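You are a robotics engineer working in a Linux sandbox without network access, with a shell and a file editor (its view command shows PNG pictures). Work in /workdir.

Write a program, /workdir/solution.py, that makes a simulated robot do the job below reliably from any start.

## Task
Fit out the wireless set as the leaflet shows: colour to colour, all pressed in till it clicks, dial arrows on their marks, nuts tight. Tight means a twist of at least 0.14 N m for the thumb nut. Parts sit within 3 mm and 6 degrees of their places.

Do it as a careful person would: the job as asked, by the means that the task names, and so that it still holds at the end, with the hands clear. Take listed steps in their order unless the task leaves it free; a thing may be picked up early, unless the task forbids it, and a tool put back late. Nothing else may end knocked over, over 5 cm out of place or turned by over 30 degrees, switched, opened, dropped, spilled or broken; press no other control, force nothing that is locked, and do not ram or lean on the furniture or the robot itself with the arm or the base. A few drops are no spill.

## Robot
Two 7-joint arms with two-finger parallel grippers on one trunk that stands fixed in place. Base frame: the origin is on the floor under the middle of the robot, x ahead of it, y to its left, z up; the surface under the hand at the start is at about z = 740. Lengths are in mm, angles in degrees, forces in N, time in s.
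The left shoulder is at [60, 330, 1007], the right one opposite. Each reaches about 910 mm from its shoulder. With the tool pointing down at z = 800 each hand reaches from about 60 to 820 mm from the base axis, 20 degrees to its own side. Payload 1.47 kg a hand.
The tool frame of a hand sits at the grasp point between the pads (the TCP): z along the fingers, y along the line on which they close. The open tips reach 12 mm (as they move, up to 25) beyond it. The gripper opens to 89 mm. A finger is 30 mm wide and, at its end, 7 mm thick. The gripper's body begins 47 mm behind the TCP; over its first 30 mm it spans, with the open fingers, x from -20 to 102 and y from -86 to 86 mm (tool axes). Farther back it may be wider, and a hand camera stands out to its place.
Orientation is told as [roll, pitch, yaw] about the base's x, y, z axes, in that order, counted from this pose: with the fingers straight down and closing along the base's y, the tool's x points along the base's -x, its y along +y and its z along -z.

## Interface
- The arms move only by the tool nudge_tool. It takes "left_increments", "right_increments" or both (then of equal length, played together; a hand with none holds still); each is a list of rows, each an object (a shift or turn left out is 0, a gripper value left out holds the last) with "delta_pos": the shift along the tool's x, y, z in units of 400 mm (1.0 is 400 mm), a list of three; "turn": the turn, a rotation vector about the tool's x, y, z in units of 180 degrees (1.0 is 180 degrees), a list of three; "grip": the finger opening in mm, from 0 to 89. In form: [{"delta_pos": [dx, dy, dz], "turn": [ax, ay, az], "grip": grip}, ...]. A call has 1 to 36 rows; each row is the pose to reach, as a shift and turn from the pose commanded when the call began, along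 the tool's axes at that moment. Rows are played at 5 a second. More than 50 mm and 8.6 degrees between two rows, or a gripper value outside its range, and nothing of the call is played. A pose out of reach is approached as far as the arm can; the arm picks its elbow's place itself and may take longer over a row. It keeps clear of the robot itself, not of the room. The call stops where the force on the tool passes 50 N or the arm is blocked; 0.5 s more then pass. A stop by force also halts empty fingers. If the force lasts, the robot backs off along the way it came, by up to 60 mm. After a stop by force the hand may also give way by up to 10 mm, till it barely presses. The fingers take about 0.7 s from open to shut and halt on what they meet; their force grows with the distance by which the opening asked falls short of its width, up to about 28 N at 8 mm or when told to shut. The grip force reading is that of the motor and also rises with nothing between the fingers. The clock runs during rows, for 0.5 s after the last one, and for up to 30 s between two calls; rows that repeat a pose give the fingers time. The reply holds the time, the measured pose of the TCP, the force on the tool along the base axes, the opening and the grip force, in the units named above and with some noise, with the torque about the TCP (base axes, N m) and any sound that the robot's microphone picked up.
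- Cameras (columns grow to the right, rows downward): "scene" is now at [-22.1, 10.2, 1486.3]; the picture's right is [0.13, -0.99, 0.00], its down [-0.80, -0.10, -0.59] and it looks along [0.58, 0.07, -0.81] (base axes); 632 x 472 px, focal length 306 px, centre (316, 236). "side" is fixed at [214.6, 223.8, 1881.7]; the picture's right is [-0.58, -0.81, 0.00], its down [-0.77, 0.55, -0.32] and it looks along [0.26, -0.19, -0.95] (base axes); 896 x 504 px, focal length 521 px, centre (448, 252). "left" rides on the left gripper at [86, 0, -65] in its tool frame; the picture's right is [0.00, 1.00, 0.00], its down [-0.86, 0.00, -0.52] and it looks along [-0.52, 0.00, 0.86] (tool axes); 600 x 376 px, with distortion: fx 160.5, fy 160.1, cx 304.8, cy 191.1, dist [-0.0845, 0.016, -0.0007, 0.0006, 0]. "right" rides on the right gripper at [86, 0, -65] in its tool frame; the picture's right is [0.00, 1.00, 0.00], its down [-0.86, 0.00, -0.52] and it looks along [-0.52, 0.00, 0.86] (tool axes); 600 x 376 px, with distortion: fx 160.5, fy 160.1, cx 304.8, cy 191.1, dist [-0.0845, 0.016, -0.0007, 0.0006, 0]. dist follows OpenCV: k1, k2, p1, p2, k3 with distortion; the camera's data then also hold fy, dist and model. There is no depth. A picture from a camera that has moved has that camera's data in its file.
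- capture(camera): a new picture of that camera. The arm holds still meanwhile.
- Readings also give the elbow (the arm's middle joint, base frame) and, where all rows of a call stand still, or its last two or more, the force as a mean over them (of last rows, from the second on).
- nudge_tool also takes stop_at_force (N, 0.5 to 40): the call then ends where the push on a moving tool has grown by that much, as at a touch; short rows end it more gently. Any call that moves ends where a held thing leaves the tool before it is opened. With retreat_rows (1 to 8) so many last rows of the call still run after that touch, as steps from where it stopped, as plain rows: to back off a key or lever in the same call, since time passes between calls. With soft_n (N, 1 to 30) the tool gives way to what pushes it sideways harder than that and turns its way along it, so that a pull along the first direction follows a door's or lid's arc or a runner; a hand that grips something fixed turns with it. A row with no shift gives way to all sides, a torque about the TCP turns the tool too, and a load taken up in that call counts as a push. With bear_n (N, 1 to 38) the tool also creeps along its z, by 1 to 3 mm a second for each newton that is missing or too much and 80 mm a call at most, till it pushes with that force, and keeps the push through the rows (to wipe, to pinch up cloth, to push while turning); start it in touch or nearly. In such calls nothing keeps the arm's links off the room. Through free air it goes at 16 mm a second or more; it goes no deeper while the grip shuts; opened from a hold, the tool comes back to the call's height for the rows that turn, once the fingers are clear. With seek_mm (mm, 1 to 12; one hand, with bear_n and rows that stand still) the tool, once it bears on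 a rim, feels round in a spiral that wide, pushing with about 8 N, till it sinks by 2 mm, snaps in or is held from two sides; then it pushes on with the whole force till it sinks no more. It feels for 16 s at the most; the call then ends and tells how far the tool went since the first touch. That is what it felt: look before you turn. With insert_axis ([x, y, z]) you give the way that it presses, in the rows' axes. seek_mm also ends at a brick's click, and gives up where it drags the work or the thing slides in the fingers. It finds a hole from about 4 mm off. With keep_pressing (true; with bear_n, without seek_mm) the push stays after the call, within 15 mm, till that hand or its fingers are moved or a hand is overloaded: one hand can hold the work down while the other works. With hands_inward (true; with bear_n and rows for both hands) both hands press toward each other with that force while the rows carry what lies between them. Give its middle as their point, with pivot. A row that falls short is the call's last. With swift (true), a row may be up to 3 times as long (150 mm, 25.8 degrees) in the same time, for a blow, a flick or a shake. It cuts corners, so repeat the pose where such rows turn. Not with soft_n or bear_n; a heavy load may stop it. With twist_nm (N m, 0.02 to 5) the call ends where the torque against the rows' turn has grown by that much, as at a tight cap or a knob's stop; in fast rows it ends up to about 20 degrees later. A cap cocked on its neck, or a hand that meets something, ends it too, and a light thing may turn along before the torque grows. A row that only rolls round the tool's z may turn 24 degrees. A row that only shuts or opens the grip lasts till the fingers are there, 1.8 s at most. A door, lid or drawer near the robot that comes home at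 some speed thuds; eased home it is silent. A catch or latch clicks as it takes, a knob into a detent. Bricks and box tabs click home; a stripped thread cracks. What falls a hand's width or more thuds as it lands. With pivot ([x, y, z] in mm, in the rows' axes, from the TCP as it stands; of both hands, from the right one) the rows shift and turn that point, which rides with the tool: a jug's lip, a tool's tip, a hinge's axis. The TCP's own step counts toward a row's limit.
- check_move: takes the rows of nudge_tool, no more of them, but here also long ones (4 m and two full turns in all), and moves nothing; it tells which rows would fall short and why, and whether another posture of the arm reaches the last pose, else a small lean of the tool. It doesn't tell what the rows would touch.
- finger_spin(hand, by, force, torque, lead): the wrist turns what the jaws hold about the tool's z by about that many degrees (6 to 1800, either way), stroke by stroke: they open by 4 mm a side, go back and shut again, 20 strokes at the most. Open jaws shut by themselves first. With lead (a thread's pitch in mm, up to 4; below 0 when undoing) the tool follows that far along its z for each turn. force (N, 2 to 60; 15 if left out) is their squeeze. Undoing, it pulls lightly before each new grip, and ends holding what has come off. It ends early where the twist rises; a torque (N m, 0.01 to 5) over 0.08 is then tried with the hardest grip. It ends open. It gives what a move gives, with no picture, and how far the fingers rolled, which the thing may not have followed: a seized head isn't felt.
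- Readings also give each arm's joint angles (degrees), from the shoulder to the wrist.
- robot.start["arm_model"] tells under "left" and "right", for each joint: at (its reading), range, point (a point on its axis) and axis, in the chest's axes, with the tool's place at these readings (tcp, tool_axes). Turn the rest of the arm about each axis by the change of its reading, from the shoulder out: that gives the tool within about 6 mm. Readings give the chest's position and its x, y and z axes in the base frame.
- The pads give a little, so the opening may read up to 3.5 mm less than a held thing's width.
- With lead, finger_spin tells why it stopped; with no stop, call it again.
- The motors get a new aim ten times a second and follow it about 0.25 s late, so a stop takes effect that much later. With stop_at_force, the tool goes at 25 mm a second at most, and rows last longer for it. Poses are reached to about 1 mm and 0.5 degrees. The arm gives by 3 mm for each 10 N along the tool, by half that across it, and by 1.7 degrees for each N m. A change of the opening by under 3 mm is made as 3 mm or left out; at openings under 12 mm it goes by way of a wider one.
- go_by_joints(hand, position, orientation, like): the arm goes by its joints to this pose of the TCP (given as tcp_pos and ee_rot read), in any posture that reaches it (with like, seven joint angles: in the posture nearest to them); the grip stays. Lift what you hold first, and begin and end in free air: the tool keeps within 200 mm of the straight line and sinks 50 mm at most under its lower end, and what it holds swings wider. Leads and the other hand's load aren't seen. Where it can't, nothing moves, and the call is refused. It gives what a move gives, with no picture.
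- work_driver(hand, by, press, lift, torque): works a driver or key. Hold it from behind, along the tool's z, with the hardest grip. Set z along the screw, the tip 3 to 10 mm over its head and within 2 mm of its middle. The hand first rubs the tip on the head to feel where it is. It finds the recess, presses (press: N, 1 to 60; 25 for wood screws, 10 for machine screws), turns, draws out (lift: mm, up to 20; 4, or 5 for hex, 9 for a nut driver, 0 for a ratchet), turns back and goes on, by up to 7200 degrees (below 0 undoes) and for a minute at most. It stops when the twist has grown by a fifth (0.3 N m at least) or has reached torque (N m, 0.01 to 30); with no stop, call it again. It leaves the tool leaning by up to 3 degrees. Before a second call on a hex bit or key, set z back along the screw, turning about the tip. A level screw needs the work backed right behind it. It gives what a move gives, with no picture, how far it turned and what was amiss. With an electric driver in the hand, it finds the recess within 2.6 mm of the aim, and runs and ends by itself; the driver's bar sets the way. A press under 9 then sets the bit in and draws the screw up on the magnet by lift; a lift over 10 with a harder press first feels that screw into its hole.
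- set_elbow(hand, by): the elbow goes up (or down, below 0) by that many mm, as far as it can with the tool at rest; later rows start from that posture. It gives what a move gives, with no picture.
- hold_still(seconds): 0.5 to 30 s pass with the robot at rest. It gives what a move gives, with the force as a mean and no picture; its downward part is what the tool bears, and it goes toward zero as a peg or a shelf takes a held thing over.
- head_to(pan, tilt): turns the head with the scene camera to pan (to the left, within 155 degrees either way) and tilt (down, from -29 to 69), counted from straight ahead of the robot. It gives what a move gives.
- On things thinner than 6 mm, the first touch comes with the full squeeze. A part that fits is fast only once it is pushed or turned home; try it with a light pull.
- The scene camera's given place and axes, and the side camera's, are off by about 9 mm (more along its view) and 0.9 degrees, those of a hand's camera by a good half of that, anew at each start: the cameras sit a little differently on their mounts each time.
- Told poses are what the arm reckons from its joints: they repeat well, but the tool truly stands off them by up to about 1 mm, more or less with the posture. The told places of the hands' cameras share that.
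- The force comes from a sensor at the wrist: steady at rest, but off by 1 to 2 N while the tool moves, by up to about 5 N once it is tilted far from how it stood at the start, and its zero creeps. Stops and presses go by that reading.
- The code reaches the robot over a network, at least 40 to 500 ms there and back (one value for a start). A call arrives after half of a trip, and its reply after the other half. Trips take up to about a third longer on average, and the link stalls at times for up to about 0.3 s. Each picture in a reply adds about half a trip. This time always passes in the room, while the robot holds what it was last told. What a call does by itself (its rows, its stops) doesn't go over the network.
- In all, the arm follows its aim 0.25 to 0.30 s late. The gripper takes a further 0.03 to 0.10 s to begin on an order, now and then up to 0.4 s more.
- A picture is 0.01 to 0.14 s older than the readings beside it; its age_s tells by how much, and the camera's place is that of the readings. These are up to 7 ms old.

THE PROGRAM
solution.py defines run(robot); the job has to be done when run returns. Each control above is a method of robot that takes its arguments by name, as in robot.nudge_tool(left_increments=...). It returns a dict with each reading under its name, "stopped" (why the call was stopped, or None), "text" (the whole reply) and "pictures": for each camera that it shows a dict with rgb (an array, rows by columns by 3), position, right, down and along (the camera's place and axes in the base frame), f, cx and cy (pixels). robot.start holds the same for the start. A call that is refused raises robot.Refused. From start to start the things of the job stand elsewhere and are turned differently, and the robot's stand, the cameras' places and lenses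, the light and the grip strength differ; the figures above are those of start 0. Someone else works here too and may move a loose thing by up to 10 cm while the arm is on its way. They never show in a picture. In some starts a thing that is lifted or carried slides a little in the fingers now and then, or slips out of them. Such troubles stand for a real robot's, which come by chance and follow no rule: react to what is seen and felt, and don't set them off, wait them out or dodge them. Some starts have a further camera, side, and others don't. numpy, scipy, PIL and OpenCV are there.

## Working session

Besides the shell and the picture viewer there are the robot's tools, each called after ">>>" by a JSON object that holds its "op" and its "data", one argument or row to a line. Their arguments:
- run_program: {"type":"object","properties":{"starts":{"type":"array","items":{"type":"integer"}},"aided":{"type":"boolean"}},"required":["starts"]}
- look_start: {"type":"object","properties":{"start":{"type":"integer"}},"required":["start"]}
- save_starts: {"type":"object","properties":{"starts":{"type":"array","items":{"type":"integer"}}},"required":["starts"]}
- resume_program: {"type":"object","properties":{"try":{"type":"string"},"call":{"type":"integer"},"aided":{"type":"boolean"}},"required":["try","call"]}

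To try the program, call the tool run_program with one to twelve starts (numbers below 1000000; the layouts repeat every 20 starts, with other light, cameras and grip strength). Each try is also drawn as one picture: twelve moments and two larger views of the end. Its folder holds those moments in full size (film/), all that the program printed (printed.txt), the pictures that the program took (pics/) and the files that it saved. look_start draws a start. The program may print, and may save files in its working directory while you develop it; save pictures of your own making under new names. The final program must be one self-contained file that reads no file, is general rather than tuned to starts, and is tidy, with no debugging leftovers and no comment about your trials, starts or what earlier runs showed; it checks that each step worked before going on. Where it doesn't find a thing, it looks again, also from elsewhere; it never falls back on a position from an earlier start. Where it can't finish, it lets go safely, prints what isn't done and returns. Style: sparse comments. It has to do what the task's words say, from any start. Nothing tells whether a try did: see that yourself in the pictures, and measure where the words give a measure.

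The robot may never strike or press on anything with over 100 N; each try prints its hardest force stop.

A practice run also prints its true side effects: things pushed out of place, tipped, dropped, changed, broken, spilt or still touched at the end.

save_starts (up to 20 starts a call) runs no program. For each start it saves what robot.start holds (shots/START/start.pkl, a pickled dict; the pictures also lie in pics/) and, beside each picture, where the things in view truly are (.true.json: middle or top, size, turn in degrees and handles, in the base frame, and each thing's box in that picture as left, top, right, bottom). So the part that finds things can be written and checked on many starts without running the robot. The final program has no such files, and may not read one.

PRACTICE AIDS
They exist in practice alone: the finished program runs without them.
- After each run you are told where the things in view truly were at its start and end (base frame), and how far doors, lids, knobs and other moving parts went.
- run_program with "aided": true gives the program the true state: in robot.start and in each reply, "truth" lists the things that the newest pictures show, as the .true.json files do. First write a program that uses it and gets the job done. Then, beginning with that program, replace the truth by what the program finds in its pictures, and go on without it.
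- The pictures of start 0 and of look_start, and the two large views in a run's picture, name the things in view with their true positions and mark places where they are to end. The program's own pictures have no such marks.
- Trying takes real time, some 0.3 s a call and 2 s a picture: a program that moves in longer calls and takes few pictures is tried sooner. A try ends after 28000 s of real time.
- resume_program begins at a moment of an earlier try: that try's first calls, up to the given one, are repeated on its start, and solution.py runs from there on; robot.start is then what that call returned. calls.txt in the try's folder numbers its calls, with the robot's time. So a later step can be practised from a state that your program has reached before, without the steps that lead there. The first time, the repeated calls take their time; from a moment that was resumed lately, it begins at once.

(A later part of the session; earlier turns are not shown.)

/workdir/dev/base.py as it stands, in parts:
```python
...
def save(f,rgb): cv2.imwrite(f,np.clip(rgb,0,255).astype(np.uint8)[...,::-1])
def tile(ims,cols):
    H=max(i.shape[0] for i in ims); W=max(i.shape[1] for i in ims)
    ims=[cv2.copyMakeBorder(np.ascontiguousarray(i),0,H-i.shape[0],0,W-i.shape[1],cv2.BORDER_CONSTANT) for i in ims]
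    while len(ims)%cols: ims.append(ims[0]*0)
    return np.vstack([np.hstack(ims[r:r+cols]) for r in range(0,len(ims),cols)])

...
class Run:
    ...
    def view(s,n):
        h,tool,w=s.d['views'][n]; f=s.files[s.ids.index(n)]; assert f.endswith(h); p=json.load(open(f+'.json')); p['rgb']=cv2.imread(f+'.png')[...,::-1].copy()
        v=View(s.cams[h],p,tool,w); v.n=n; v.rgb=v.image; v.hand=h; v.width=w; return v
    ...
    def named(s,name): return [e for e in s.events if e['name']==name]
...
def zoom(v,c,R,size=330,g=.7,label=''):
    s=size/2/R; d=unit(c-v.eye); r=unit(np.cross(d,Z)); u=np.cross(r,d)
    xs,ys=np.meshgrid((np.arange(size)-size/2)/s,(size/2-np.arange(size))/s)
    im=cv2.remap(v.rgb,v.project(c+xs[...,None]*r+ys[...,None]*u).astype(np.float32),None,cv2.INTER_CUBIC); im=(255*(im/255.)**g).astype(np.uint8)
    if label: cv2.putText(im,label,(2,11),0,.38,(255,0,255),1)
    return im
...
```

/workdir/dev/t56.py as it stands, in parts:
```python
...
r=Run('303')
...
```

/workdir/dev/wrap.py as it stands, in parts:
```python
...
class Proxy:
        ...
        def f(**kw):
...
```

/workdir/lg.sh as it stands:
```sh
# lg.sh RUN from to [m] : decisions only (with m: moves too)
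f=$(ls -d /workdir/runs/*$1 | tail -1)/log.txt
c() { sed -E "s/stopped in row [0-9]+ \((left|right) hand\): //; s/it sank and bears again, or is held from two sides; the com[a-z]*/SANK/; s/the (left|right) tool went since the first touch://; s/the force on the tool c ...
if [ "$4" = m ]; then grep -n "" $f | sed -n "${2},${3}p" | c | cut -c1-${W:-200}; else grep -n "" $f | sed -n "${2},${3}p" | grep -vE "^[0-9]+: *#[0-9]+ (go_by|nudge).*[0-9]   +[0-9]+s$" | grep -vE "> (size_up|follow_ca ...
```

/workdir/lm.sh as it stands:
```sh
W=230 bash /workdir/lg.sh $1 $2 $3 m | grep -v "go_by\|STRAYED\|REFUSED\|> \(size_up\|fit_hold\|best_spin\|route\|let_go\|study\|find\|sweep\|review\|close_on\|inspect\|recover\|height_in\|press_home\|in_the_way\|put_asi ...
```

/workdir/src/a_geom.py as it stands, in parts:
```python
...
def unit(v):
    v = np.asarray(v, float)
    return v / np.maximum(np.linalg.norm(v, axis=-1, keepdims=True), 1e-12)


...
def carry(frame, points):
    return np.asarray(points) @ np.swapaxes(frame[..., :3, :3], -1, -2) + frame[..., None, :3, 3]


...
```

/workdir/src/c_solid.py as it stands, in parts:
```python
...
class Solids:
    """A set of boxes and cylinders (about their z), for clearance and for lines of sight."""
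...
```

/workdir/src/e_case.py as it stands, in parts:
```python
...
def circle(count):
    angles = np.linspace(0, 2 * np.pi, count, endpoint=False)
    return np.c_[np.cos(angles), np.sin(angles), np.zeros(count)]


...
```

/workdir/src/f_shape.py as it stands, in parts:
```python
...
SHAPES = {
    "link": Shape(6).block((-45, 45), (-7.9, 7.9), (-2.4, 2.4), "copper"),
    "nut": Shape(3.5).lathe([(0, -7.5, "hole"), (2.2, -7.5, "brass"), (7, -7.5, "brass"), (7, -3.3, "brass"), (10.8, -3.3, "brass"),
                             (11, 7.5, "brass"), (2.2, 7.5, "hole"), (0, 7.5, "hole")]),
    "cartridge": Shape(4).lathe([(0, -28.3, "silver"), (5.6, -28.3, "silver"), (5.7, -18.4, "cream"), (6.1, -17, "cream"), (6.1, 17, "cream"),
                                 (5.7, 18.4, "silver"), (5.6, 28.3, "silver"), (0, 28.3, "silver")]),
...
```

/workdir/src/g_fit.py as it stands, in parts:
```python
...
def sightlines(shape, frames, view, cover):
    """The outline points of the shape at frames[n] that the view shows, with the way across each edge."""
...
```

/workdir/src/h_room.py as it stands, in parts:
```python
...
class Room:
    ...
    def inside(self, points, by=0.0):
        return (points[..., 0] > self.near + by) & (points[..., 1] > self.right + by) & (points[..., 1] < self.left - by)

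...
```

```bash
cd /workdir && C=200 bash lm.sh 016_start712 1205 1262 "s/xx//" | grep -v "< size_up\|look" | head -36; echo; C=200 bash lm.sh 016_start719 1420 1475 "s/xx//" | grep -v "< size_up\|look" | head -32
```

```text
1206: < lay_down  left
1207:< advance  <silver valve [362.9 525.3 804 ] z[0 0 100] x-74 s=0.54 | T-off [-0.9 -1.3 -2 ] yaw=94.0 tilt=0>
1208:> advance <silver valve [362.9 525.3 804 ] z[0 0 100] x-74 s=0.54 | T-off [-0.9 -1.3 -2 ] yaw=94.0 tilt=0> seat silver valve
1210:  #867 l t=1716 [346.5 587 802.7] [0 60 105] F [-0.5 -1.5 0.3] g 88.9
1218: < inspect [v870 v873 v875] <silver valve [363 524 804] z[0 0 100] x-74 s=0.59 | T-off [-1 0 -2] yaw=94.0 tilt=0>
1221:  < best_spin [[363 524 804] z[0 0 100] x77 0.01]
1225:  < best_spin [[363 524 804] z[0 0 100] x5 0.98]
1228: < route move 1.2 [grip left w44 [-1.4 2.6 31 ] z[12 -23 -97] x119] -> [524.1 313.6 867 ] z[0 0 100] x180 SEAT
1232:  #882 l t=1738 [358.3 530.7 856.2] [0 -15 -56] F [-0.5 -1.1 0.1] g 62.7
1233:  #883 l t=1740 [361.7 526.3 835 ] [0 -15 -56] F [-0.4 -1.2 0.1] g 62.7 {saf: 7}  
1234:  #884 l t=1742 [361.7 526.4 835.3] [0 -15 -56] F [-0.1 -1 0.1] g 43.3
1236: #885 l t=1743 [361.7 526 846.9] [0 -15 -56] g 43.3
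1237: #886 l t=1744 [362 526.1 890.3] [0 -15 -56] g 43.3
1238: > insert left <silver valve [363.7 523.7 859.3] z[0 0 100] x5 s=0.59 | T-off [-0.7 0.3 -2.3] yaw=94.0 tilt=0> seat silver valve arr(1, 4, 4)
1241:  #889 l t=1751 [525.9 311.2 926.8] [0 -15 118] F [-0.9 -1.1 0.4] g 42.9
1244:   < fit_hold [[526 311.1 895.6] z[0 -1 100] x179 0.50 0.41]
1246:  #891 l t=1752 [524.6 311.9 926.7] [0 -15 118] F [-0.8 -1.2 0.1] g 42.9
1247:  > key_in left <silver valve [523.3 314.4 895.7] z[0 0 100] x179 s=0.59 | T-off [2.7 -3.4 0.3] yaw=-95.0 tilt=3> seat silver valve [523.3 314.5 867 ] z[0 0 100] x180
1248:   #892 l t=1754 [524.7 312 920.6] [0 -15 118] F [-0.6 -1.2 0.3] g 42.9
1249:   #893 l t=1756 [524.7 311.9 913.3] [0 -15 118] F [-0.8 -1 1.2] g 42.9 {saf: 5}  FORCE asked;  
1250:   > push 22 16
1251:    #894 l t=1758 [525.1 312 913.3] [0 -15 118] F [-4.8 -0.2 10.5] g 42.9
1252:    #895 l t=1759 [524 311.9 912.9] [-1 -15 118] F [-4.1 -0.1 16.2] g 42.9
1253:    #896 l t=1760 [524.1 312.2 912.8] [-0 -14 118] F [-2.4 -0.1 21 ] g 42.9
1254:    #897 l t=1761 [524.1 312.4 912.8] [-0 -15 118] F [-1.4 0.6 21.9] g 42.9
1255:    #898 l t=1763 [524.4 312.4 912.8] [-0 -15 118] F [-1.2 -1.2 0.6] g 42.9
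1256:   < push 0.50
1257:   #899 l t=1764 [524.4 312.2 912.8] [0 -15 124] F [-2.6 -1.8 3.9] g 42.9
1258:   #900 l t=1765 [525.3 312.6 913.1] [0 -15 124] F [-4.4 -2.1 8.1] g 42.9
1259:   > push 22 16
1260:    #901 l t=1766 [525.3 312.7 913.1] [0 -15 124] F [-7.2 -0.9 17.3] g 42.9
1261:    #902 l t=1767 [526.5 313.3 912.4] [-0 -15 124] F [-5.3 -0.2 21.8] g 42.9
1262:    #903 l t=1769 [526 314.8 911.7] [-1 -15 124] F [-3.1 2.4 26.5] g 42.9

1428: < inspect [v1025 v1028 v1031] <silver valve [491 490 804] z[0 0 100] x119 s=0.53 | T-off [-1 1 -2] yaw=-71.0 tilt=0>
1431:  < best_spin [[491 490 804] z[0 0 100] x-61 0.00]
1435:  < best_spin [[491 490 804] z[0 0 100] x-61 0.00]
1440:  < best_spin [[491 490 804] z[0 0 100] x-161 1.13]
1443: < route move 1.7 [grip left w44 [2.9 0.3 31 ] z[-26 -3 -97] x-174] -> [721 100.2 867 ] z[0 0 100] x-179 SEAT
1447:  #1042 l t=2321 [483.2 485.8 856.4] [-0 15 -155] g 64.1
1448:  #1043 l t=2323 [488.2 488.5 834.6] [-0 15 -155] g 64.1 {saf: 7}  
1449:  #1044 l t=2325 [488.1 488.5 834.9] [-0 15 -155] g 43.2
1451: #1045 l t=2327 [488.2 488.3 846.6] [-0 15 -155] g 43.2
1452: #1046 l t=2328 [488.1 488.5 890.2] [-0 15 -155] g 43.2
1453: > insert left <silver valve [490.7 489.8 859.2] z[0 0 100] x-161 s=0.53 | T-off [-0.7 0.2 -1.2] yaw=-71.0 tilt=1> seat silver valve arr(1, 4, 4)
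1456:  #1049 l t=2334 [718.4 99.6 926.6] [0 15 -172] g 42.8
1459:   < fit_hold [[721.6 99.9 895.5] z[-2 0 100] x-179 0.45 0.43]
1461:  #1051 l t=2336 [718.5 99.6 927.1] [0 15 -172] F [-0.2 0.2 -1 ] g 42.8
1462:  > key_in left <silver valve [721.4 99.9 896.1] z[0 0 100] x-179 s=0.53 | T-off [1.6 2.1 -0.1] yaw=-93.0 tilt=3> seat silver valve [721.6 100.5 867 ] z[0 0 100] x-179
1463:   #1052 l t=2338 [718.2 99.7 920.6] [0 15 -172] g 42.8
1464:   #1053 l t=2341 [718.6 99.8 913 ] [0 15 -172] g 42.8 {saf: 5}  FORCE asked;  
1465:   > push 22 16
1466:    #1054 l t=2342 [718.8 99.7 913 ] [0 15 -172] F [-2.9 0.7 5.2] g 42.8
1467:    #1055 l t=2344 [718.5 99.4 912.9] [0 15 -173] F [-1.8 1 11.4] g 42.8
1468:    #1056 l t=2346 [716.9 99 912.6] [0 15 -172] F [-2.9 0.4 20.1] g 42.8
1469:    #1057 l t=2347 [717.1 99.5 912.6] [0 15 -172] F [-2.9 -0.4 21.1] g 42.8
1470:    #1058 l t=2349 [718.8 100.2 912.7] [0 15 -173] g 42.8
1471:   < push 0.40
1472:   #1059 l t=2351 [719.1 99.7 912.8] [0 15 -167] F [-1.7 -0.4 2.6] g 42.8
1473:   #1060 l t=2352 [718.6 99.6 912.5] [-0 16 -166] F [-1 -0.6 2.7] g 42.8
1474:   > push 22 16
1475:    #1061 l t=2353 [718.9 99.8 912.5] [-0 15 -166] F [-4.2 0.7 8.9] g 42.8
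```

```bash
cd /workdir && C=190 bash lm.sh 016_start714 2210 2660 "s/xx//" | grep -v "< size_up\|look\|  #[0-9]* . t=.* g 4[0-9.]*$\|    #\|> push\|best_spin" | head -100
```

```text
2210:  #1585 l t=2740 [647.9 552.7 834.9] [-2 -15 2] g 63.6 {saf: 7} 
2213: #1587 l t=2743 [648.6 552.4 846.8] [-2 -15 2] g 43.5
2214: #1588 l t=2744 [648.1 552.3 889.3] [-2 -15 2] g 43.2
2215: > insert left <silver valve [651.2 551.6 858.3] z[0 3 100] x160 s=0.46 | T-off [-161.2 -36.6 -56.3] yaw=94.0 tilt=0> seat silver valve arr(1, 4, 4)
2223:   < fit_hold [[726.8 307.9 899.7] z[1 0 100] x-180 0.37 0.32]
2226:  > key_in left <silver valve [728.2 307.2 896.1] z[0 0 100] x180 s=0.46 | T-off [-238.2 207.8 -94.1] yaw=94.0 tilt=0> seat silver valve [728.6 307.6 867 ] z[0 0 100] x180
2228:   #1597 l t=2760 [726.4 306 911.8] [0 -15 22] g 42.8 {saf: 5}  FORCE asked; 
2235:   < push 0.90
2243:   < push 1.50
2252:   < push 1.00
2262:   < push 11.10
2263:  < key_in True left <silver valve [728.2 311.4 868.5] z[0 -2 100] x-168 s=0.46 | T-off [-238.2 203.6 -66.5] yaw=94.0 tilt=0>
2272:  < push 28.20
2273: < insert False left <silver valve [727.8 310 841.4] z[2 -1 100] x-168 s=0.46 | T-off [-237.8 205 -39.4] yaw=94.0 tilt=0>
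2280: < height_in 4.00
2283:  #1635 l t=2819 [728.1 308.6 968.6] [-0 0 30] g 0.0
2284:  #1636 l t=2820 [728.5 308.4 946.8] [-0 0 30] g 0.0
2285:  #1637 l t=2822 [729 308.8 943.5] [-0 0 30] g 0.0 {saf: 4}  FORCE asked; t
2287:   #1638 l t=2824 [729.5 308.3 942.7] [-0 -0 30] F [0.7 0.5 4.9] g 0.0
2288:   #1639 l t=2825 [730.4 310 942.1] [0 0 30] F [2.4 0.5 12.5] g 0.0
2289:   #1640 l t=2827 [730.1 310 942 ] [-0 -0 30] F [3.5 0.8 19.3] g 0.0
2290:   #1641 l t=2828 [730.3 309.9 941.8] [0 -0 30] F [1.7 2.5 28 ] g 0.0
2291:   #1642 l t=2830 [730.4 310.1 942 ] [0 0 30] F [5.9 3 34.9] g 0.0
2292:   #1643 l t=2832 [730.7 310.3 942.3] [-0 -0 30] F [-2.6 0.7 3.8] g 0.0  the arm was blocked (hand on something outside)
2293:   #1644 l t=2833 [729.3 308.7 942.5] [-0 0 30] F [1.3 0.6 1.5] g 0.0
2294:  < push 1.20
2295:  #1645 l t=2835 [728.8 308.3 977.9] [-0 0 30] g 0.0
2296:  #1646 l t=2836 [727.9 308.2 980.1] [0 -0 30] g 0.0
2297: < press_home False
2299: < height_in 4.00
2302:  #1648 l t=2838 [727.9 308.2 969.3] [0 0 30] g 0.0
2303:  #1649 l t=2839 [728.7 308.1 947.3] [0 -0 30] g 0.0
2304:  #1650 l t=2841 [728.7 308.5 942.7] [0 -0 30] g 0.0 {saf: 4}  FORCE asked; t
2306:   #1651 l t=2843 [729.2 308.3 942.5] [0 -0 30] F [1.1 0.8 5.8] g 0.0
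2307:   #1652 l t=2844 [729.7 308.2 942.1] [0 -0 30] F [-0.1 0.2 13.4] g 0.0
2308:   #1653 l t=2845 [729.8 309.1 942.3] [0 0 30] F [1.1 0.9 19.1] g 0.0
2309:   #1654 l t=2847 [729.7 310 942 ] [0 -1 30] F [3.3 1.4 27.1] g 0.0
2310:   #1655 l t=2849 [730 310 941.7] [0 0 30] F [6.5 2.9 34.3] g 0.0
2311:   #1656 l t=2851 [730.2 310 942.3] [1 0 30] F [-1.5 0.2 1.8] g 0.0  the arm was blocked (hand on something outside)
2312:   #1657 l t=2852 [729.8 309.8 942.3] [0 0 30] F [0.6 0.9 1 ] g 0.0
2313:  < push 0.40
2314:  #1658 l t=2853 [727.6 306.8 977.9] [0 0 30] g 0.0
2315:  #1659 l t=2854 [728.6 308.2 979.3] [-0 0 30] F [-0.1 -0.2 -1 ] g 0.0
2316: < press_home False
2318: < height_in 4.00
2319: ~ the silver valve is not fast
2320:! advance TROUBLE the silver valve is not fast
2323:> track_case
2324: #1660 l t=2856 [728.4 308.1 979.5] [-0 -0 30] g 88.7
2331:< track_case 
2332:> advance <silver valve [728.5 307.7 871 ] z[0 0 100] x-180 s=0.46 | T-off [-238.5 207.3 -69 ] yaw=94.0 tilt=0> seat silver valve
2341: < inspect [v1671 v1674 v1677]
2351: < route move 1.6 [grip left w44 [1.5 -2.5 31 ] z[-13 22 -97] x-60] -> [728.5 307.7 867 ] z[0 0 100] x-180 SEAT
2355:  #1684 l t=2893 [721.3 312.8 923 ] [-0 -15 -31] g 62.9
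2356:  #1685 l t=2894 [726.7 309 901.7] [-0 -15 -31] g 62.9 {saf: 7} 
2359: #1687 l t=2898 [726.5 309.2 913.1] [-0 -15 -31] g 43.2
2360: #1688 l t=2899 [725.9 309.3 956.4] [-0 -15 -31] F [0 1.1 -0.7] g 43.2
2361: > insert left <silver valve [728.4 307.7 925.4] z[0 0 100] x-151 s=0.46 | T-off [-238.4 207.3 -123.4] yaw=94.0 tilt=0> seat silver valve arr(1, 4, 4)
2366:   < fit_hold [[729.4 306.6 896.8] z[-1 3 100] x-180 0.49 0.35]
2369:  > key_in left <silver valve [728.8 307.7 895.4] z[0 0 100] x180 s=0.46 | T-off [-238.8 207.3 -93.4] yaw=94.0 tilt=0> seat silver valve [728.2 307.2 867 ] z[0 0 100] x180
2371:   #1694 l t=2908 [727 310.4 907.1] [0 -15 -60] F [0.5 1.1 0.8] g 43.2 {saf: 5}  FORCE asked; 
2378:   < push 5.90
2390:   < push 10.50
2400:   < push 9.60
2411:   < push 9.70
2421:   < push 10.20
2431:   < push 10.60
2442:   < push 10.20
2443:  < key_in False left <silver valve [731.9 310.5 869.3] z[0 0 100] x162 s=0.46 | T-off [-241.9 204.5 -67.3] yaw=94.0 tilt=0>
2446:  > show_hold left <silver valve [732.3 310.8 896 ] z[0 0 100] x162 s=0.46 | T-off [-242.3 204.2 -94 ] yaw=94.0 tilt=0>
2454:   < fit_hold [[529.2 52.9 960.6] z[1 1 100] x132 0.43 0.34]
2455:  < show_hold  left <silver valve [529.2 52.9 960.6] z[1 1 100] x132 s=0.46 | T-off [-39.2 462.1 -158.6] yaw=94.0 tilt=0>
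2462:   < fit_hold [[727.4 308.9 899.2] z[0 0 100] x180 0.43 0.42]
2465:  > key_in left <silver valve [728.4 308 895.9] z[0 0 100] x180 s=0.46 | T-off [-238.4 207 -93.9] yaw=94.0 tilt=0> seat silver valve [728.1 307.4 867 ] z[0 0 100] x180
2467:   #1770 l t=3016 [724.8 314.2 910.5] [0 -14 -60] g 42.8 {saf: 5}  FORCE asked; 
2475:   < push 0.40
2482:   < push 0.30
2490:   < push 0.80
2499:   < push 0.20
2507:   < push 0.40
2514:   < push 0.00
2521:   < push -0.20
2522:  < key_in False left <silver valve [729.6 308 880 ] z[0 0 100] x162 s=0.46 | T-off [-239.6 207 -78 ] yaw=94.0 tilt=0>
2525:  > show_hold left <silver valve [728.5 308.8 896.5] z[1 0 100] x162 s=0.46 | T-off [-238.5 206.2 -94.5] yaw=94.0 tilt=0>
2534:   < fit_hold [[527.3 49.3 961.6] z[7 19 98] x132 0.35 0.30]
2535:  < show_hold  left <silver valve [527.3 49.3 961.6] z[7 19 98] x132 s=0.46 | T-off [-37.3 465.7 -159.6] yaw=94.0 tilt=0>
2541:   < fit_hold [[726.4 312 895.4] z[10 -18 98] x-179 0.35 0.22]
2542:   > show_hold left <silver valve [728.3 308.6 895.1] z[0 0 100] x-180 s=0.46 | T-off [-238.3 206.4 -93.1] yaw=94.0 tilt=0>
2550:    < fit_hold [[530.2 58.1 960.2] z[-9 -16 98] x121 0.36 0.30]
2551:   < show_hold  left <silver valve [530.2 58.1 960.2] z[-9 -16 98] x121 s=0.46 | T-off [-40.2 456.9 -158.2] yaw=94.0 tilt=0>
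2557:  > key_in left <silver valve [727.9 307.3 896.4] z[0 0 100] x180 s=0.46 | T-off [-237.9 207.7 -94.4] yaw=94.0 tilt=0> seat silver valve [727.7 307.5 867 ] z[0 0 100] x180
2559:   #1840 l t=3122 [725.1 314.2 909.4] [-0 -13 -60] g 42.8 {saf: 5}  FORCE asked; 
2565:   < push 0.20
2573:   < push 0.30
2582:   < push 0.80
2591:   < push 1.00
2598:   < push 0.10
2606:   < push 0.10
2614:   < push 0.30
2615:  < key_in False left <silver valve [721.5 307.3 879.9] z[-1 0 100] x162 s=0.46 | T-off [-231.5 207.7 -77.9] yaw=94.0 tilt=0>
```

```bash
cd /workdir && sed -n 2341,2351p runs/016_start714/log.txt | cut -c1-200; sed -n 2185,2203p runs/016_start714/log.txt | grep -v "#" | cut -c1-170;  cat > dev/t94.py <<'E'
# key views: python dev/t94.py RUN:n ...  (the last best_spin event before call n)
exec(open('/workdir/dev/base.py').read())
ims=[]
for spec in sys.argv[1:]:
    run,n=spec.split(':'); r=Run(run); e=[e for e in r.named('best_spin') if e['n1']<=int(n)][-1]; f=e['result'][0]; row=[]
    for _,k in e['args'][2][-6:]:
        v=r.view(k); c=carry(f,[(0,0,-25)])[0]; R=32; size=200; im=zoom(v,c,R,size,label=f'{run[-3:]} v{k} {e["result"][1]:.2f}')
        d=unit(c-v.eye); rr=unit(np.cross(d,Z)); u=np.cross(rr,d); P=carry(f,[(13,0,-21),(13,0,-35),(19.5,0,-37)])-v.eye; P=P/(P@d)[:,None]*np.linalg.norm(c-v.eye)
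        for x,y in zip(P@rr,P@u): cv2.circle(im,(int(size/2+x*size/2/R),int(size/2-y*size/2/R)),2,(0,255,0) if f[:3,0]@d<0 else (255,0,0),-1)
        row.append(im)
    ims+=row+[row[0]*0]*(6-len(row))
save('/tmp/a.png',tile(ims,6))
E
python dev/t94.py 016_start714:1585 016_start714:1684 016_start712:1075
```

```text
 < inspect [v1671 v1674 v1677] cpu 0.4
 > find_key <silver valve [728.5 307.7 871. ] z[  0   0 100] x-180 s=0.46 | T-off [-238.5  207.3  -69. ] yaw=94.0 tilt=0> [v1671 v1674 v1677]
  > best_spin silver valve [728.5 307.7 871. ] z[  0   0 100] x-180 [v1671 v1674 v1677] 
  < best_spin [[728.5 307.7 871. ] z[  0   0 100] x-151 0.58] cpu 0.2
  #1678 go_by l t=2881 [709.6 274.5 995.5] [ -0. -24.  60.] F [-0.5 -0.4 -0.7] g 88.7   ['stops so far: 4, the hardest at 50 N'] 1s
  #1679 go_by l t=2882 [748.4 220.9 927.4] [ -0. -24.  25.] F [-0.3  0.3  0.3] g 88.7   ['stops so far: 4, the hardest at 50 N'] 1s
  > best_spin silver valve [728.5 307.7 871. ] z[  0   0 100] x-180 [v1671 v1674 v1677 v1680] 
  < best_spin [[728.5 307.7 871. ] z[  0   0 100] x-151 0.64] cpu 0.3
 < find_key True <silver valve [728.5 307.7 871. ] z[  0   0 100] x-151 s=0.46 | T-off [-238.5  207.3  -69. ] yaw=94.0 tilt=0> [v1671 v1674 v1677 v1680] cpu 0.7
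 > route <silver valve [728.5 307.7 871. ] z[  0   0 100] x-151 s=0.46 | T-off [-238.5  207.3  -69. ] yaw=94.0 tilt=0> seat silver valve True
 < route move 1.6 ['grip left w44 [ 1.5 -2.5 31. ] z[-13  22 -97] x-60'] -> [728.5 307.7 867. ] z[  0   0 100] x-180 SEAT cpu 0.3
  > size_up <silver valve [651.7 551.3 806.6] z[  0   0 100] x0 s=0.43 | T-off [-161.7  -36.3   -4.6] yaw=94.0 tilt=0> [v1568 v1571 v1574]
  < size_up True <silver valve [651.1 551.9 803.4] z[ -1   3 100] x0 s=0.46 | T-off [-161.1  -36.9   -1.4] yaw=94.0 tilt=0> cpu 0.1
 < inspect [v1568 v1571 v1574] <silver valve [651.1 551.9 803.4] z[ -1   3 100] x0 s=0.46 | T-off [-161.1  -36.9   -1.4] yaw=94.0 tilt=0> cpu 0.7
 > find_key <silver valve [651.1 551.9 803.4] z[ -1   3 100] x0 s=0.46 | T-off [-161.1  -36.9   -1.4] yaw=94.0 tilt=0> [v1568 v1571 v1574]
  > best_spin silver valve [651.1 551.9 803.4] z[ -1   3 100] x0 [v1568 v1571 v1574] 
  < best_spin [[651.1 551.9 803.4] z[ -1   3 100] x171 0.01] cpu 0.1
  > best_spin silver valve [651.1 551.9 803.4] z[ -1   3 100] x0 [v1568 v1571 v1574 v1577] 
  < best_spin [[651.1 551.9 803.4] z[ -1   3 100] x-53 0.04] cpu 0.2
  > best_spin silver valve [651.1 551.9 803.4] z[ -1   3 100] x0 [v1568 v1571 v1574 v1577 v1580] 
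  < best_spin [[651.1 551.9 803.4] z[ -1   3 100] x160 0.77] cpu 0.2
 < find_key True <silver valve [651.1 551.9 803.4] z[ -1   3 100] x160 s=0.46 | T-off [-161.1  -36.9   -1.4] yaw=94.0 tilt=0> [v1568 v1571 v1574 v1577 v1580] cpu 1.1
```

View /tmp/a.png

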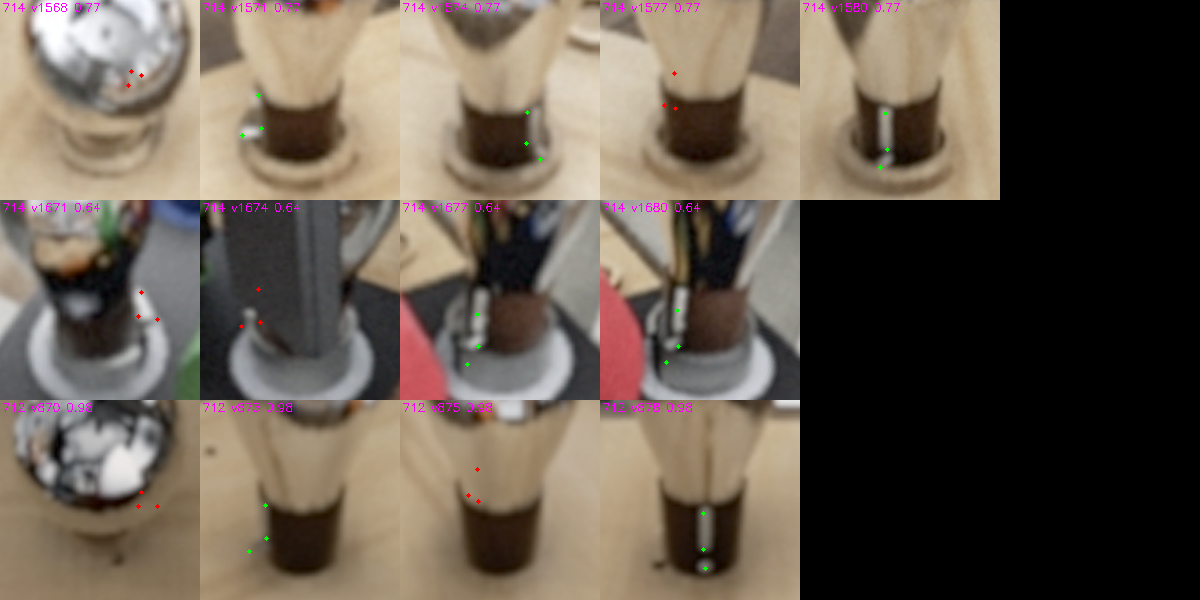

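```bash
cd /workdir && cat > dev/t95.py <<'E'
# held valve in fit_hold events: python dev/t95.py RUN:n ...
exec(open('/workdir/dev/base.py').read())
ims=[]
for spec in sys.argv[1:]:
    run,n=spec.split(':'); r=Run(run); e=[e for e in r.named('fit_hold') if e['n0']>=int(n)][0]; a=e['args'][0]; f=a[2]@a[4]; row=[]
    for _,k in e['args'][1]:
        v=r.view(k); c=carry(f,[(0,0,-5)])[0]; R=58; size=260; im=zoom(v,c,R,size,label=f'{run[-3:]} v{k}')
        d=unit(c-v.eye); rr=unit(np.cross(d,Z)); u=np.cross(rr,d)
        def mark(P,col,rad):
            P=P-v.eye; P=P/(P@d)[:,None]*np.linalg.norm(c-v.eye)
            for x,y in zip(P@rr,P@u): cv2.circle(im,(int(16*(size/2+x*size/2/R)),int(16*(size/2-y*size/2/R))),rad,col,-1,cv2.LINE_AA,4)
        mark(sightlines(SHAPES[a[5][1]],f[None],v,Solids())[1],(0,255,0),10)
        mark(carry(f,[(13,0,-21),(13,0,-35),(19.5,0,-37)]),(255,0,255) if f[:3,0]@d<0 else (255,0,0),30)
        row.append(im)
    ims+=row
save('/tmp/a.png',tile(ims,6))
E
python dev/t95.py 016_start714:1590 016_start714:1689 016_start714:1745 016_start714:1765 016_start712:888 016_start719:1048 016_start719:1280 016_start707:1180 016_start702:700 016_start711:780
```

```text
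(no output)
```

View /tmp/a.png

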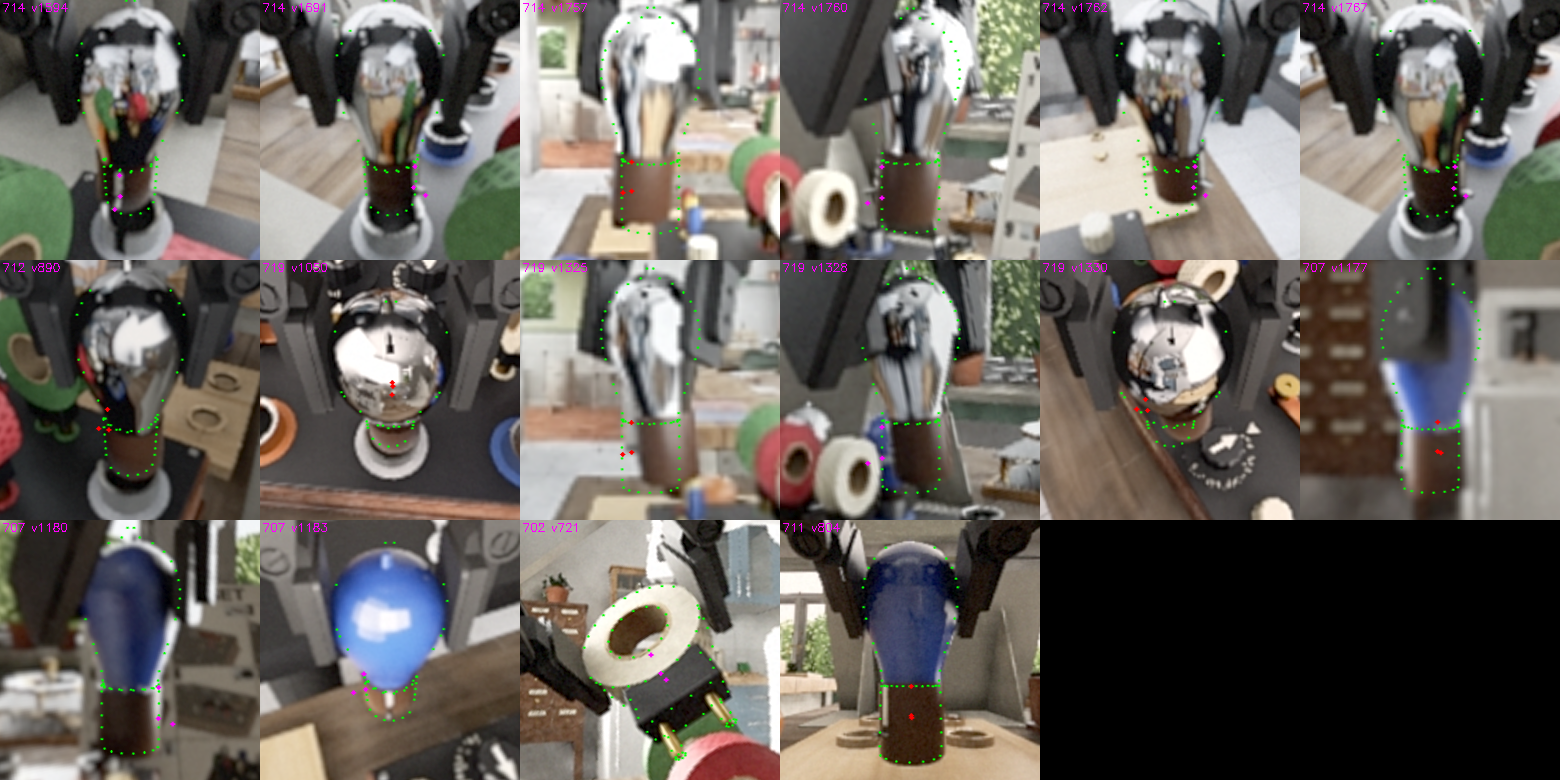

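```bash
cd /workdir && sed -n 2369,2412p runs/016_start714/log.txt | grep "#" | sed 's/nudge l//; s/  */ /g' | cut -c1-110; C=180 bash lm.sh 016_start707 1600 1690 "s/| T-off[^>]*>/>/g" | grep -v "< size_up\|look\|  #[0-9]* . t=\|> push" | head -40
```

```text
 #1693 t=2904 [726.7 310.2 920.3] [ -0. -15. -60.] F [ 0. 0.6 -0.7] g 43.2 ['stops so far: 4, the hardest at 5
 #1694 t=2908 [727. 310.4 907.1] [ 0. -15. -60.] F [0.5 1.1 0.8] g 43.2 {'stop_at_force': 5} row 16 (left): th
 #1695 t=2909 [727.6 310. 906.4] [ 0. -15. -60.] F [-1.7 1.2 5.8] g 43.2 ['stops so far: 4, the hardest at 50 
 #1696 t=2911 [726.2 309.9 901.9] [ 1. -16. -61.] F [ 2.9 -0.5 7.2] g 43.2 ['stops so far: 4, the hardest at 5
 #1697 t=2912 [727.4 310.4 901.8] [ -0. -15. -60.] F [ 2.2 -0.4 15.3] g 43.2 ['stops so far: 4, the hardest at
 #1698 t=2914 [727.5 311.1 901.2] [ -0. -15. -60.] F [ 1.2 -0.8 23.6] g 43.2 ['stops so far: 4, the hardest at
 #1699 t=2916 [727. 310.9 901.1] [ -0. -15. -60.] F [-1. 2.9 0.8] g 43.2 ['stops so far: 4, the hardest at 50 
 #1700 t=2917 [726.5 309. 910.4] [ 0. -15. -54.] F [-0.1 1. -0.9] g 43.2 ['stops so far: 4, the hardest at 50 
 #1701 t=2918 [727.2 311.4 910.8] [ -0. -15. -54.] F [-0.2 0.2 -0.6] g 43.2 ['stops so far: 4, the hardest at 
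 #1702 t=2919 [727. 310.2 907.3] [ -0. -16. -54.] F [ 0.1 -1.8 1.8] g 43.2 ['stops so far: 4, the hardest at 5
 #1703 t=2920 [726.8 310.3 906.1] [ -0. -16. -54.] F [-1.5 -1.5 5.9] g 43.2 ['stops so far: 4, the hardest at 
 #1704 t=2922 [726.9 310.5 901.3] [ -0. -15. -54.] F [-1.1 -2.2 5.8] g 43.2 ['stops so far: 4, the hardest at 
 #1705 t=2923 [725.8 310. 901.5] [ 1. -15. -54.] F [-4.2 -2. 12.7] g 43.2 ['stops so far: 4, the hardest at 50
 #1706 t=2925 [725.6 309.8 901.3] [ 1. -15. -54.] F [-4.7 -3.4 18.8] g 43.2 ['stops so far: 4, the hardest at 
 #1707 t=2926 [726.2 310.2 901.1] [ 0. -15. -54.] F [-2.3 -2.8 19. ] g 43.2 ['stops so far: 4, the hardest at 
 #1708 t=2927 [726.2 311.1 900.3] [ -0. -15. -54.] F [-2.2 -3.1 21. ] g 43.2 ['stops so far: 4, the hardest at
 #1709 t=2928 [726.5 311.6 900.4] [ -1. -16. -54.] F [-0.9 -2.1 2. ] g 43.2 ['stops so far: 4, the hardest at 
 #1710 t=2930 [727.2 311.9 911.9] [ -0. -15. -66.] F [ 0.2 0.5 -0.5] g 42.8 ['stops so far: 4, the hardest at 
 #1711 t=2932 [727.3 312.4 907.6] [ -0. -15. -66.] F [0.1 0.6 2.1] g 42.8 ['stops so far: 4, the hardest at 50
 #1712 t=2933 [727.3 312.4 906.2] [ -0. -15. -66.] F [-1.5 0.7 5.4] g 42.8 ['stops so far: 4, the hardest at 5
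 #1713 t=2934 [727.1 311.8 903. ] [ 0. -15. -66.] F [0.6 1.8 6.6] g 42.8 ['stops so far: 4, the hardest at 50 
 #1714 t=2936 [727.2 310. 902.7] [ 1. -15. -67.] F [ 2.1 1. 15.1] g 42.8 ['stops so far: 4, the hardest at 50 
 #1715 t=2937 [728.2 310.3 902.4] [ -0. -16. -66.] F [ 4.6 0.2 19.1] g 42.8 ['stops so far: 4, the hardest at 
 #1716 t=2939 [728.5 309.8 902.3] [ -0. -15. -66.] F [ 4.2 -1.9 21.6] g 42.8 ['stops so far: 4, the hardest at
 #1717 t=2940 [728.2 310.8 902.4] [ -0. -16. -66.] F [ 1.3 -1.2 0.2] g 42.8 ['stops so far: 4, the hardest at 
 #1718 t=2942 [727.6 310.8 911.2] [ -0. -15. -48.] F [ 0. 0.7 -0.8] g 42.8 ['stops so far: 4, the hardest at 5
 #1719 t=2943 [727.6 310.8 907.5] [ -0. -15. -48.] F [-0.6 -0.1 1.6] g 42.8 ['stops so far: 4, the hardest at 
 #1720 t=2945 [727.7 310.8 906. ] [ -0. -15. -48.] F [-1.7 0. 5.6] g 42.8 ['stops so far: 4, the hardest at 50
 #1721 t=2946 [727.1 310. 902. ] [ 0. -15. -48.] F [1.9 0.8 5.5] g 42.8 ['stops so far: 4, the hardest at 50 N
 #1722 t=2947 [727.6 309.1 901.7] [ 0. -15. -48.] F [ 0.4 1.5 12.1] g 42.8 ['stops so far: 4, the hardest at 5
 #1723 t=2949 [727.6 309.1 901.7] [ 0. -15. -48.] F [-1.7 0.7 19.4] g 42.8 ['stops so far: 4, the hardest at 5
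 #1724 t=2950 [728.3 309.7 901.5] [ -0. -15. -48.] F [ 1.6 -0.3 19.5] g 42.8 ['stops so far: 4, the hardest at
 #1725 t=2951 [728.4 309.9 901.5] [ -0. -15. -48.] F [ 1.6 -1.3 21.3] g 42.8 ['stops so far: 4, the hardest at
 #1726 t=2953 [728.2 310.4 901.3] [ -1. -16. -48.] F [ 1.2 -2. 0.4] g 42.8 ['stops so far: 4, the hardest at 5
 #1727 t=2955 [729.7 311.3 911.1] [ -0. -15. -72.] F [-0.1 0.6 -0.9] g 42.8 ['stops so far: 4, the hardest at 
1602: < hand_over  left
1603: > lay_down right <blue valve [434.2 102.3 953.3] z[32 -52 79] x-92 s=0.46 > arr(24, 4, 4)
1609:   < fit_hold [[470.4 -110.7 833 ] z[91 -24 34] x-105 0.58 0.39]
1610:   > show_hold right <blue valve [489.6 -115.8 821.7] z[0 0 100] x-105 s=0.46 >
1619:    < fit_hold [[380 60.3 957.4] z[4 -1 100] x-105 0.51 0.44]
1620:   < show_hold  right <blue valve [380 60.3 957.4] z[4 -1 100] x-105 s=0.46 >
1632: < lay_down  right
1633:< advance  <blue valve [489.4 -115.7 804 ] z[0 0 100] x-150 s=0.46 >
1634:> advance <blue valve [489.4 -115.7 804 ] z[0 0 100] x-150 s=0.46 > seat blue valve
1644: < inspect [v1194 v1197 v1200] <blue valve [488.9 -113.3 804 ] z[0 0 100] x-150 s=0.48 >
1647:  < best_spin [[488.9 -113.3 804 ] z[0 0 100] x-67 0.39]
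1651:  < best_spin [[488.9 -113.3 804 ] z[0 0 100] x-68 0.87]
1654: < route move 1.0 [grip left w44 [-0 0 31.5] z[0 0 -100] x-116] -> [573.3 274.4 867 ] z[0 0 100] x180 SEAT
1662: #1210 l t=2574 [488.6 -113.2 848.1] [-0 0 -4] F [-0.5 0.1 -1.6] g 43.5
1663: #1211 l t=2576 [489.5 -112.9 891.4] [-0 0 -4] F [-0.6 0.2 -1.8] g 43.5
1664: > insert left <blue valve [489.5 -113 859.9] z[0 0 100] x-68 s=0.48 > seat blue valve arr(1, 4, 4)
1670:   < fit_hold [[565 257.7 909.8] z[42 84 33] x163 0.42 0.30]
1671:   > show_hold left <blue valve [573.2 274 896.1] z[0 0 100] x180 s=0.48 >
1681:    < fit_hold [[381.3 60.9 957.7] z[2 2 100] x150 0.54 0.52]
1682:   < show_hold  left <blue valve [380.3 60.3 957.9] z[0 0 100] x150 s=0.48 >
1687:  > key_in left <blue valve [572.9 275 896.2] z[0 0 100] x180 s=0.48 > seat blue valve [573.4 274.8 867 ] z[0 0 100] x180
```

```bash
cd /workdir && C=180 bash lm.sh 016_start707 1687 1900 "s/| T-off[^>]*>/>/g" | grep  "fit_hold\|key_in\|show_hold" | head -20; python dev/t95.py 016_start707:1212 016_start707:1220 016_start707:1275 016_start707:1290 016_start719:1140 016_start719:1195
```

```text
1687:  > key_in left <blue valve [572.9 275 896.2] z[0 0 100] x180 s=0.48 > seat blue valve [573.4 274.8 867 ] z[0 0 100] x180
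1748:  < key_in False left <blue valve [572.9 274.4 878.1] z[0 -1 100] x162 s=0.48 >
1750:  > show_hold left <blue valve [573.3 274.7 895.8] z[0 -1 100] x162 s=0.48 >
1758:   < fit_hold [[383.2 61.2 963.8] z[-1 -1 100] x132 0.41 0.30]
1759:  < show_hold  left <blue valve [383.2 61.2 963.8] z[-1 -1 100] x132 s=0.48 >
1765:   < fit_hold [[577.3 281.4 897.7] z[-19 -38 90] x177 0.30 0.30]
1768:  > key_in left <blue valve [573.3 273.8 896.4] z[0 0 100] x179 s=0.48 > seat blue valve [573.4 274.8 867 ] z[0 0 100] x180
1783:  < key_in False left <blue valve [572.3 276.8 882.5] z[0 0 100] x179 s=0.48 >
1785:  > show_hold left <blue valve [571.8 276.7 895.8] z[0 0 100] x179 s=0.48 >
1793:   < fit_hold [[378.4 59.5 964.8] z[19 12 97] x149 0.46 0.41]
1794:  < show_hold  left <blue valve [381.1 61.5 963.9] z[1 0 100] x150 s=0.48 >
1799:   < fit_hold [[577.6 281.3 897 ] z[-19 -38 91] x178 0.30 0.30]
1802:  > key_in left <blue valve [573.7 273.6 896.1] z[0 0 100] x180 s=0.48 > seat blue valve [573.3 274.6 867 ] z[0 0 100] x180
1878:  < key_in False left <blue valve [570.2 277.8 876.9] z[0 -1 100] x162 s=0.48 >
1885: > show_hold left <blue valve [570.1 277.8 920.9] z[0 -1 100] x162 s=0.48 >
1893:  < fit_hold [[382.8 61.4 969 ] z[-1 0 100] x132 0.45 0.34]
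1894: < show_hold  left <blue valve [382.8 61.4 969 ] z[-1 0 100] x132 s=0.48 >
```

View /tmp/a.png

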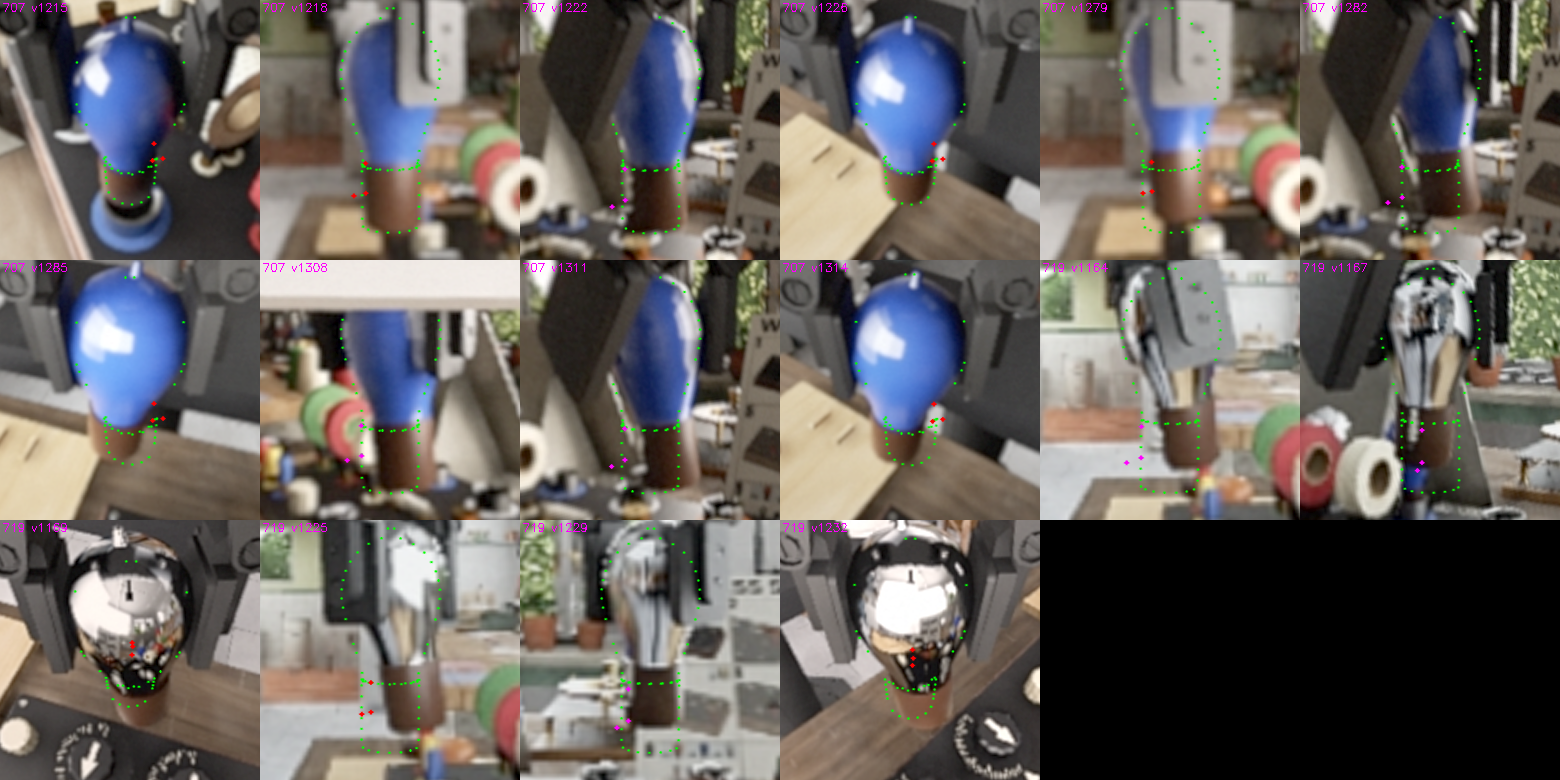

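```bash
cd /workdir
grep -n "stops so far" runs/016_start700/log.txt | head -1 | cut -c1-250; grep -n "stops so far" runs/016_start714/log.txt | head -1 | cut -c1-250;  C=180 bash lm.sh 016_start703 575 900 "s/xx//" | grep -v "< size_up\|look\|track_case\|> push" | grep -v "#.*g 8[89]" | head -48
```

```text
780:   #586 nudge r t=1352 [583.6 152.3 850.7] [   0.   16. -133.] F [1.1 0.5 0.1] g 34.8  row 5 (right): the arm was blocked ['heard: snap', 'stops so far: 1'] 8s
421:  #324 nudge l t=534 [596.6 107.4 844.2] [ 0.  0. 78.] F [-0.4 -0.4  0.5] g 22.1 {'stop_at_force': 3} row 10 (left): the force on the tool passed its limit at 50 N (the rea ['stops so far: 1, the hardest at 50 N'] 4s
588: < inspect [v426 v431 v434] <dial [825.9 -179.5 774.6] z[77 -5 64] x0 s=0.49 | T-off [-145.9 -95.5 -15.6] yaw=-104.0 tilt=16>
591:  < best_spin [[825.9 -179.5 774.6] z[77 -5 64] x-180 0.00]
595:  < best_spin [[825.9 -179.5 774.6] z[77 -5 64] x-180 0.00]
598:  < best_spin [[825.9 -179.5 774.6] z[77 -5 64] x-180 0.00]
601:  < best_spin [[825.9 -179.5 774.6] z[77 -5 64] x-180 0.00]
604:  < best_spin [[825.9 -179.5 774.6] z[77 -5 64] x-180 0.00]
608: < route move inf [] -> None REST
610: < in_the_way
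611: > snatch <dial [825.9 -179.5 774.6] z[77 -5 64] x0 s=0.49 | T-off [-145.9 -95.5 -15.6] yaw=-104.0 tilt=16>
612: < snatch [7.53 grip right w44 [-22.7 -11 -0.4] z[90 5 -43] x-100]
617:  #450 r t=972 [805.8 -191.6 814.1] [-10 -11 61] g 64.4
618:  #451 r t=973 [808.7 -191.6 805.8] [-11 -11 61] F [-0.7 0.3 1 ] g 64.4 {saf: 7}  FORCE asked;  
619:  #452 r t=974 [807.8 -191.7 805.2] [-10 -11 61] F [-1.1 0.4 1.3] g 64.4
620:  #453 r t=975 [799 -194 833] [-10 -11 61] g 64.4
621:  #454 r t=976 [800.2 -193.5 834.5] [-10 -11 61] g 64.4
622:  ~ the dial was not caught
623: ! close_on TROUBLE the dial was not caught
624:! advance TROUBLE the dial was not caught
634:> advance <dial [825.9 -179.5 774.6] z[77 -5 64] x0 s=0.49 | T-off [-145.9 -95.5 -15.6] yaw=-104.0 tilt=16> seat dial
644: < inspect [v466 v468 v471] <dial [833.6 -181.8 774.9] z[83 42 37] x33 s=0.47 | T-off [-153.6 -93.2 -15.9] yaw=-104.0 tilt=16>
647:  < best_spin [[833.6 -181.8 774.9] z[83 42 37] x-147 0.00]
651:  < best_spin [[833.6 -181.8 774.9] z[83 42 37] x-147 0.00]
654:  < best_spin [[833.6 -181.8 774.9] z[83 42 37] x-147 0.00]
657:  < best_spin [[833.6 -181.8 774.9] z[83 42 37] x-147 0.00]
660:  < best_spin [[833.6 -181.8 774.9] z[83 42 37] x-147 0.00]
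664: < route move inf [] -> None REST
666: < in_the_way
667: > snatch <dial [833.6 -181.8 774.9] z[83 42 37] x33 s=0.47 | T-off [-153.6 -93.2 -15.9] yaw=-104.0 tilt=16>
668: < snatch [7.48 grip right w35 [-19 -4.8 -14.3] z[91 -42 1] x-114]
672:  #486 r t=1016 [805.8 -195.3 805.8] [-31 -6 60] g 44.5
673:  #487 r t=1018 [816.8 -195.9 790.9] [-31 -6 60] g 44.5 {saf: 7}  FORCE asked;  
674:  #488 r t=1018 [815.4 -195.1 790.2] [-31 -5 60] g 44.5
675:  #489 r t=1020 [791.7 -193.9 823.3] [-30 -5 60] g 44.5
676:  ~ the dial was not caught
677: ! close_on TROUBLE the dial was not caught
678:! advance TROUBLE the dial was not caught
688:> advance <dial [833.6 -181.8 774.9] z[83 42 37] x33 s=0.47 | T-off [-153.6 -93.2 -15.9] yaw=-104.0 tilt=16> seat dial
698: < inspect [v501 v503 v506] <dial [848.6 -185.2 771.8] z[80 -12 59] x-1 s=0.52 | T-off [-168.6 -89.8 -12.8] yaw=-104.0 tilt=16>
701:  < best_spin [[848.6 -185.2 771.8] z[80 -12 59] x179 0.00]
704:  < best_spin [[848.6 -185.2 771.8] z[80 -12 59] x179 0.00]
707:  < best_spin [[848.6 -185.2 771.8] z[80 -12 59] x179 0.00]
710:  < best_spin [[848.6 -185.2 771.8] z[80 -12 59] x179 0.00]
713:  < best_spin [[848.6 -185.2 771.8] z[80 -12 59] x179 0.00]
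717: < route move inf [] -> None REST
719: < in_the_way
720: > snatch <dial [848.6 -185.2 771.8] z[80 -12 59] x-1 s=0.52 | T-off [-168.6 -89.8 -12.8] yaw=-104.0 tilt=16>
721: < snatch [11.42 grip right w32 [-18.8 -18.2 3.5] z[94 22 -26] x-76]
725:  #520 r t=1054 [830.1 -208.5 810.7] [-23 -12 96] F [0.6 0.2 2.1] g 38.4
```

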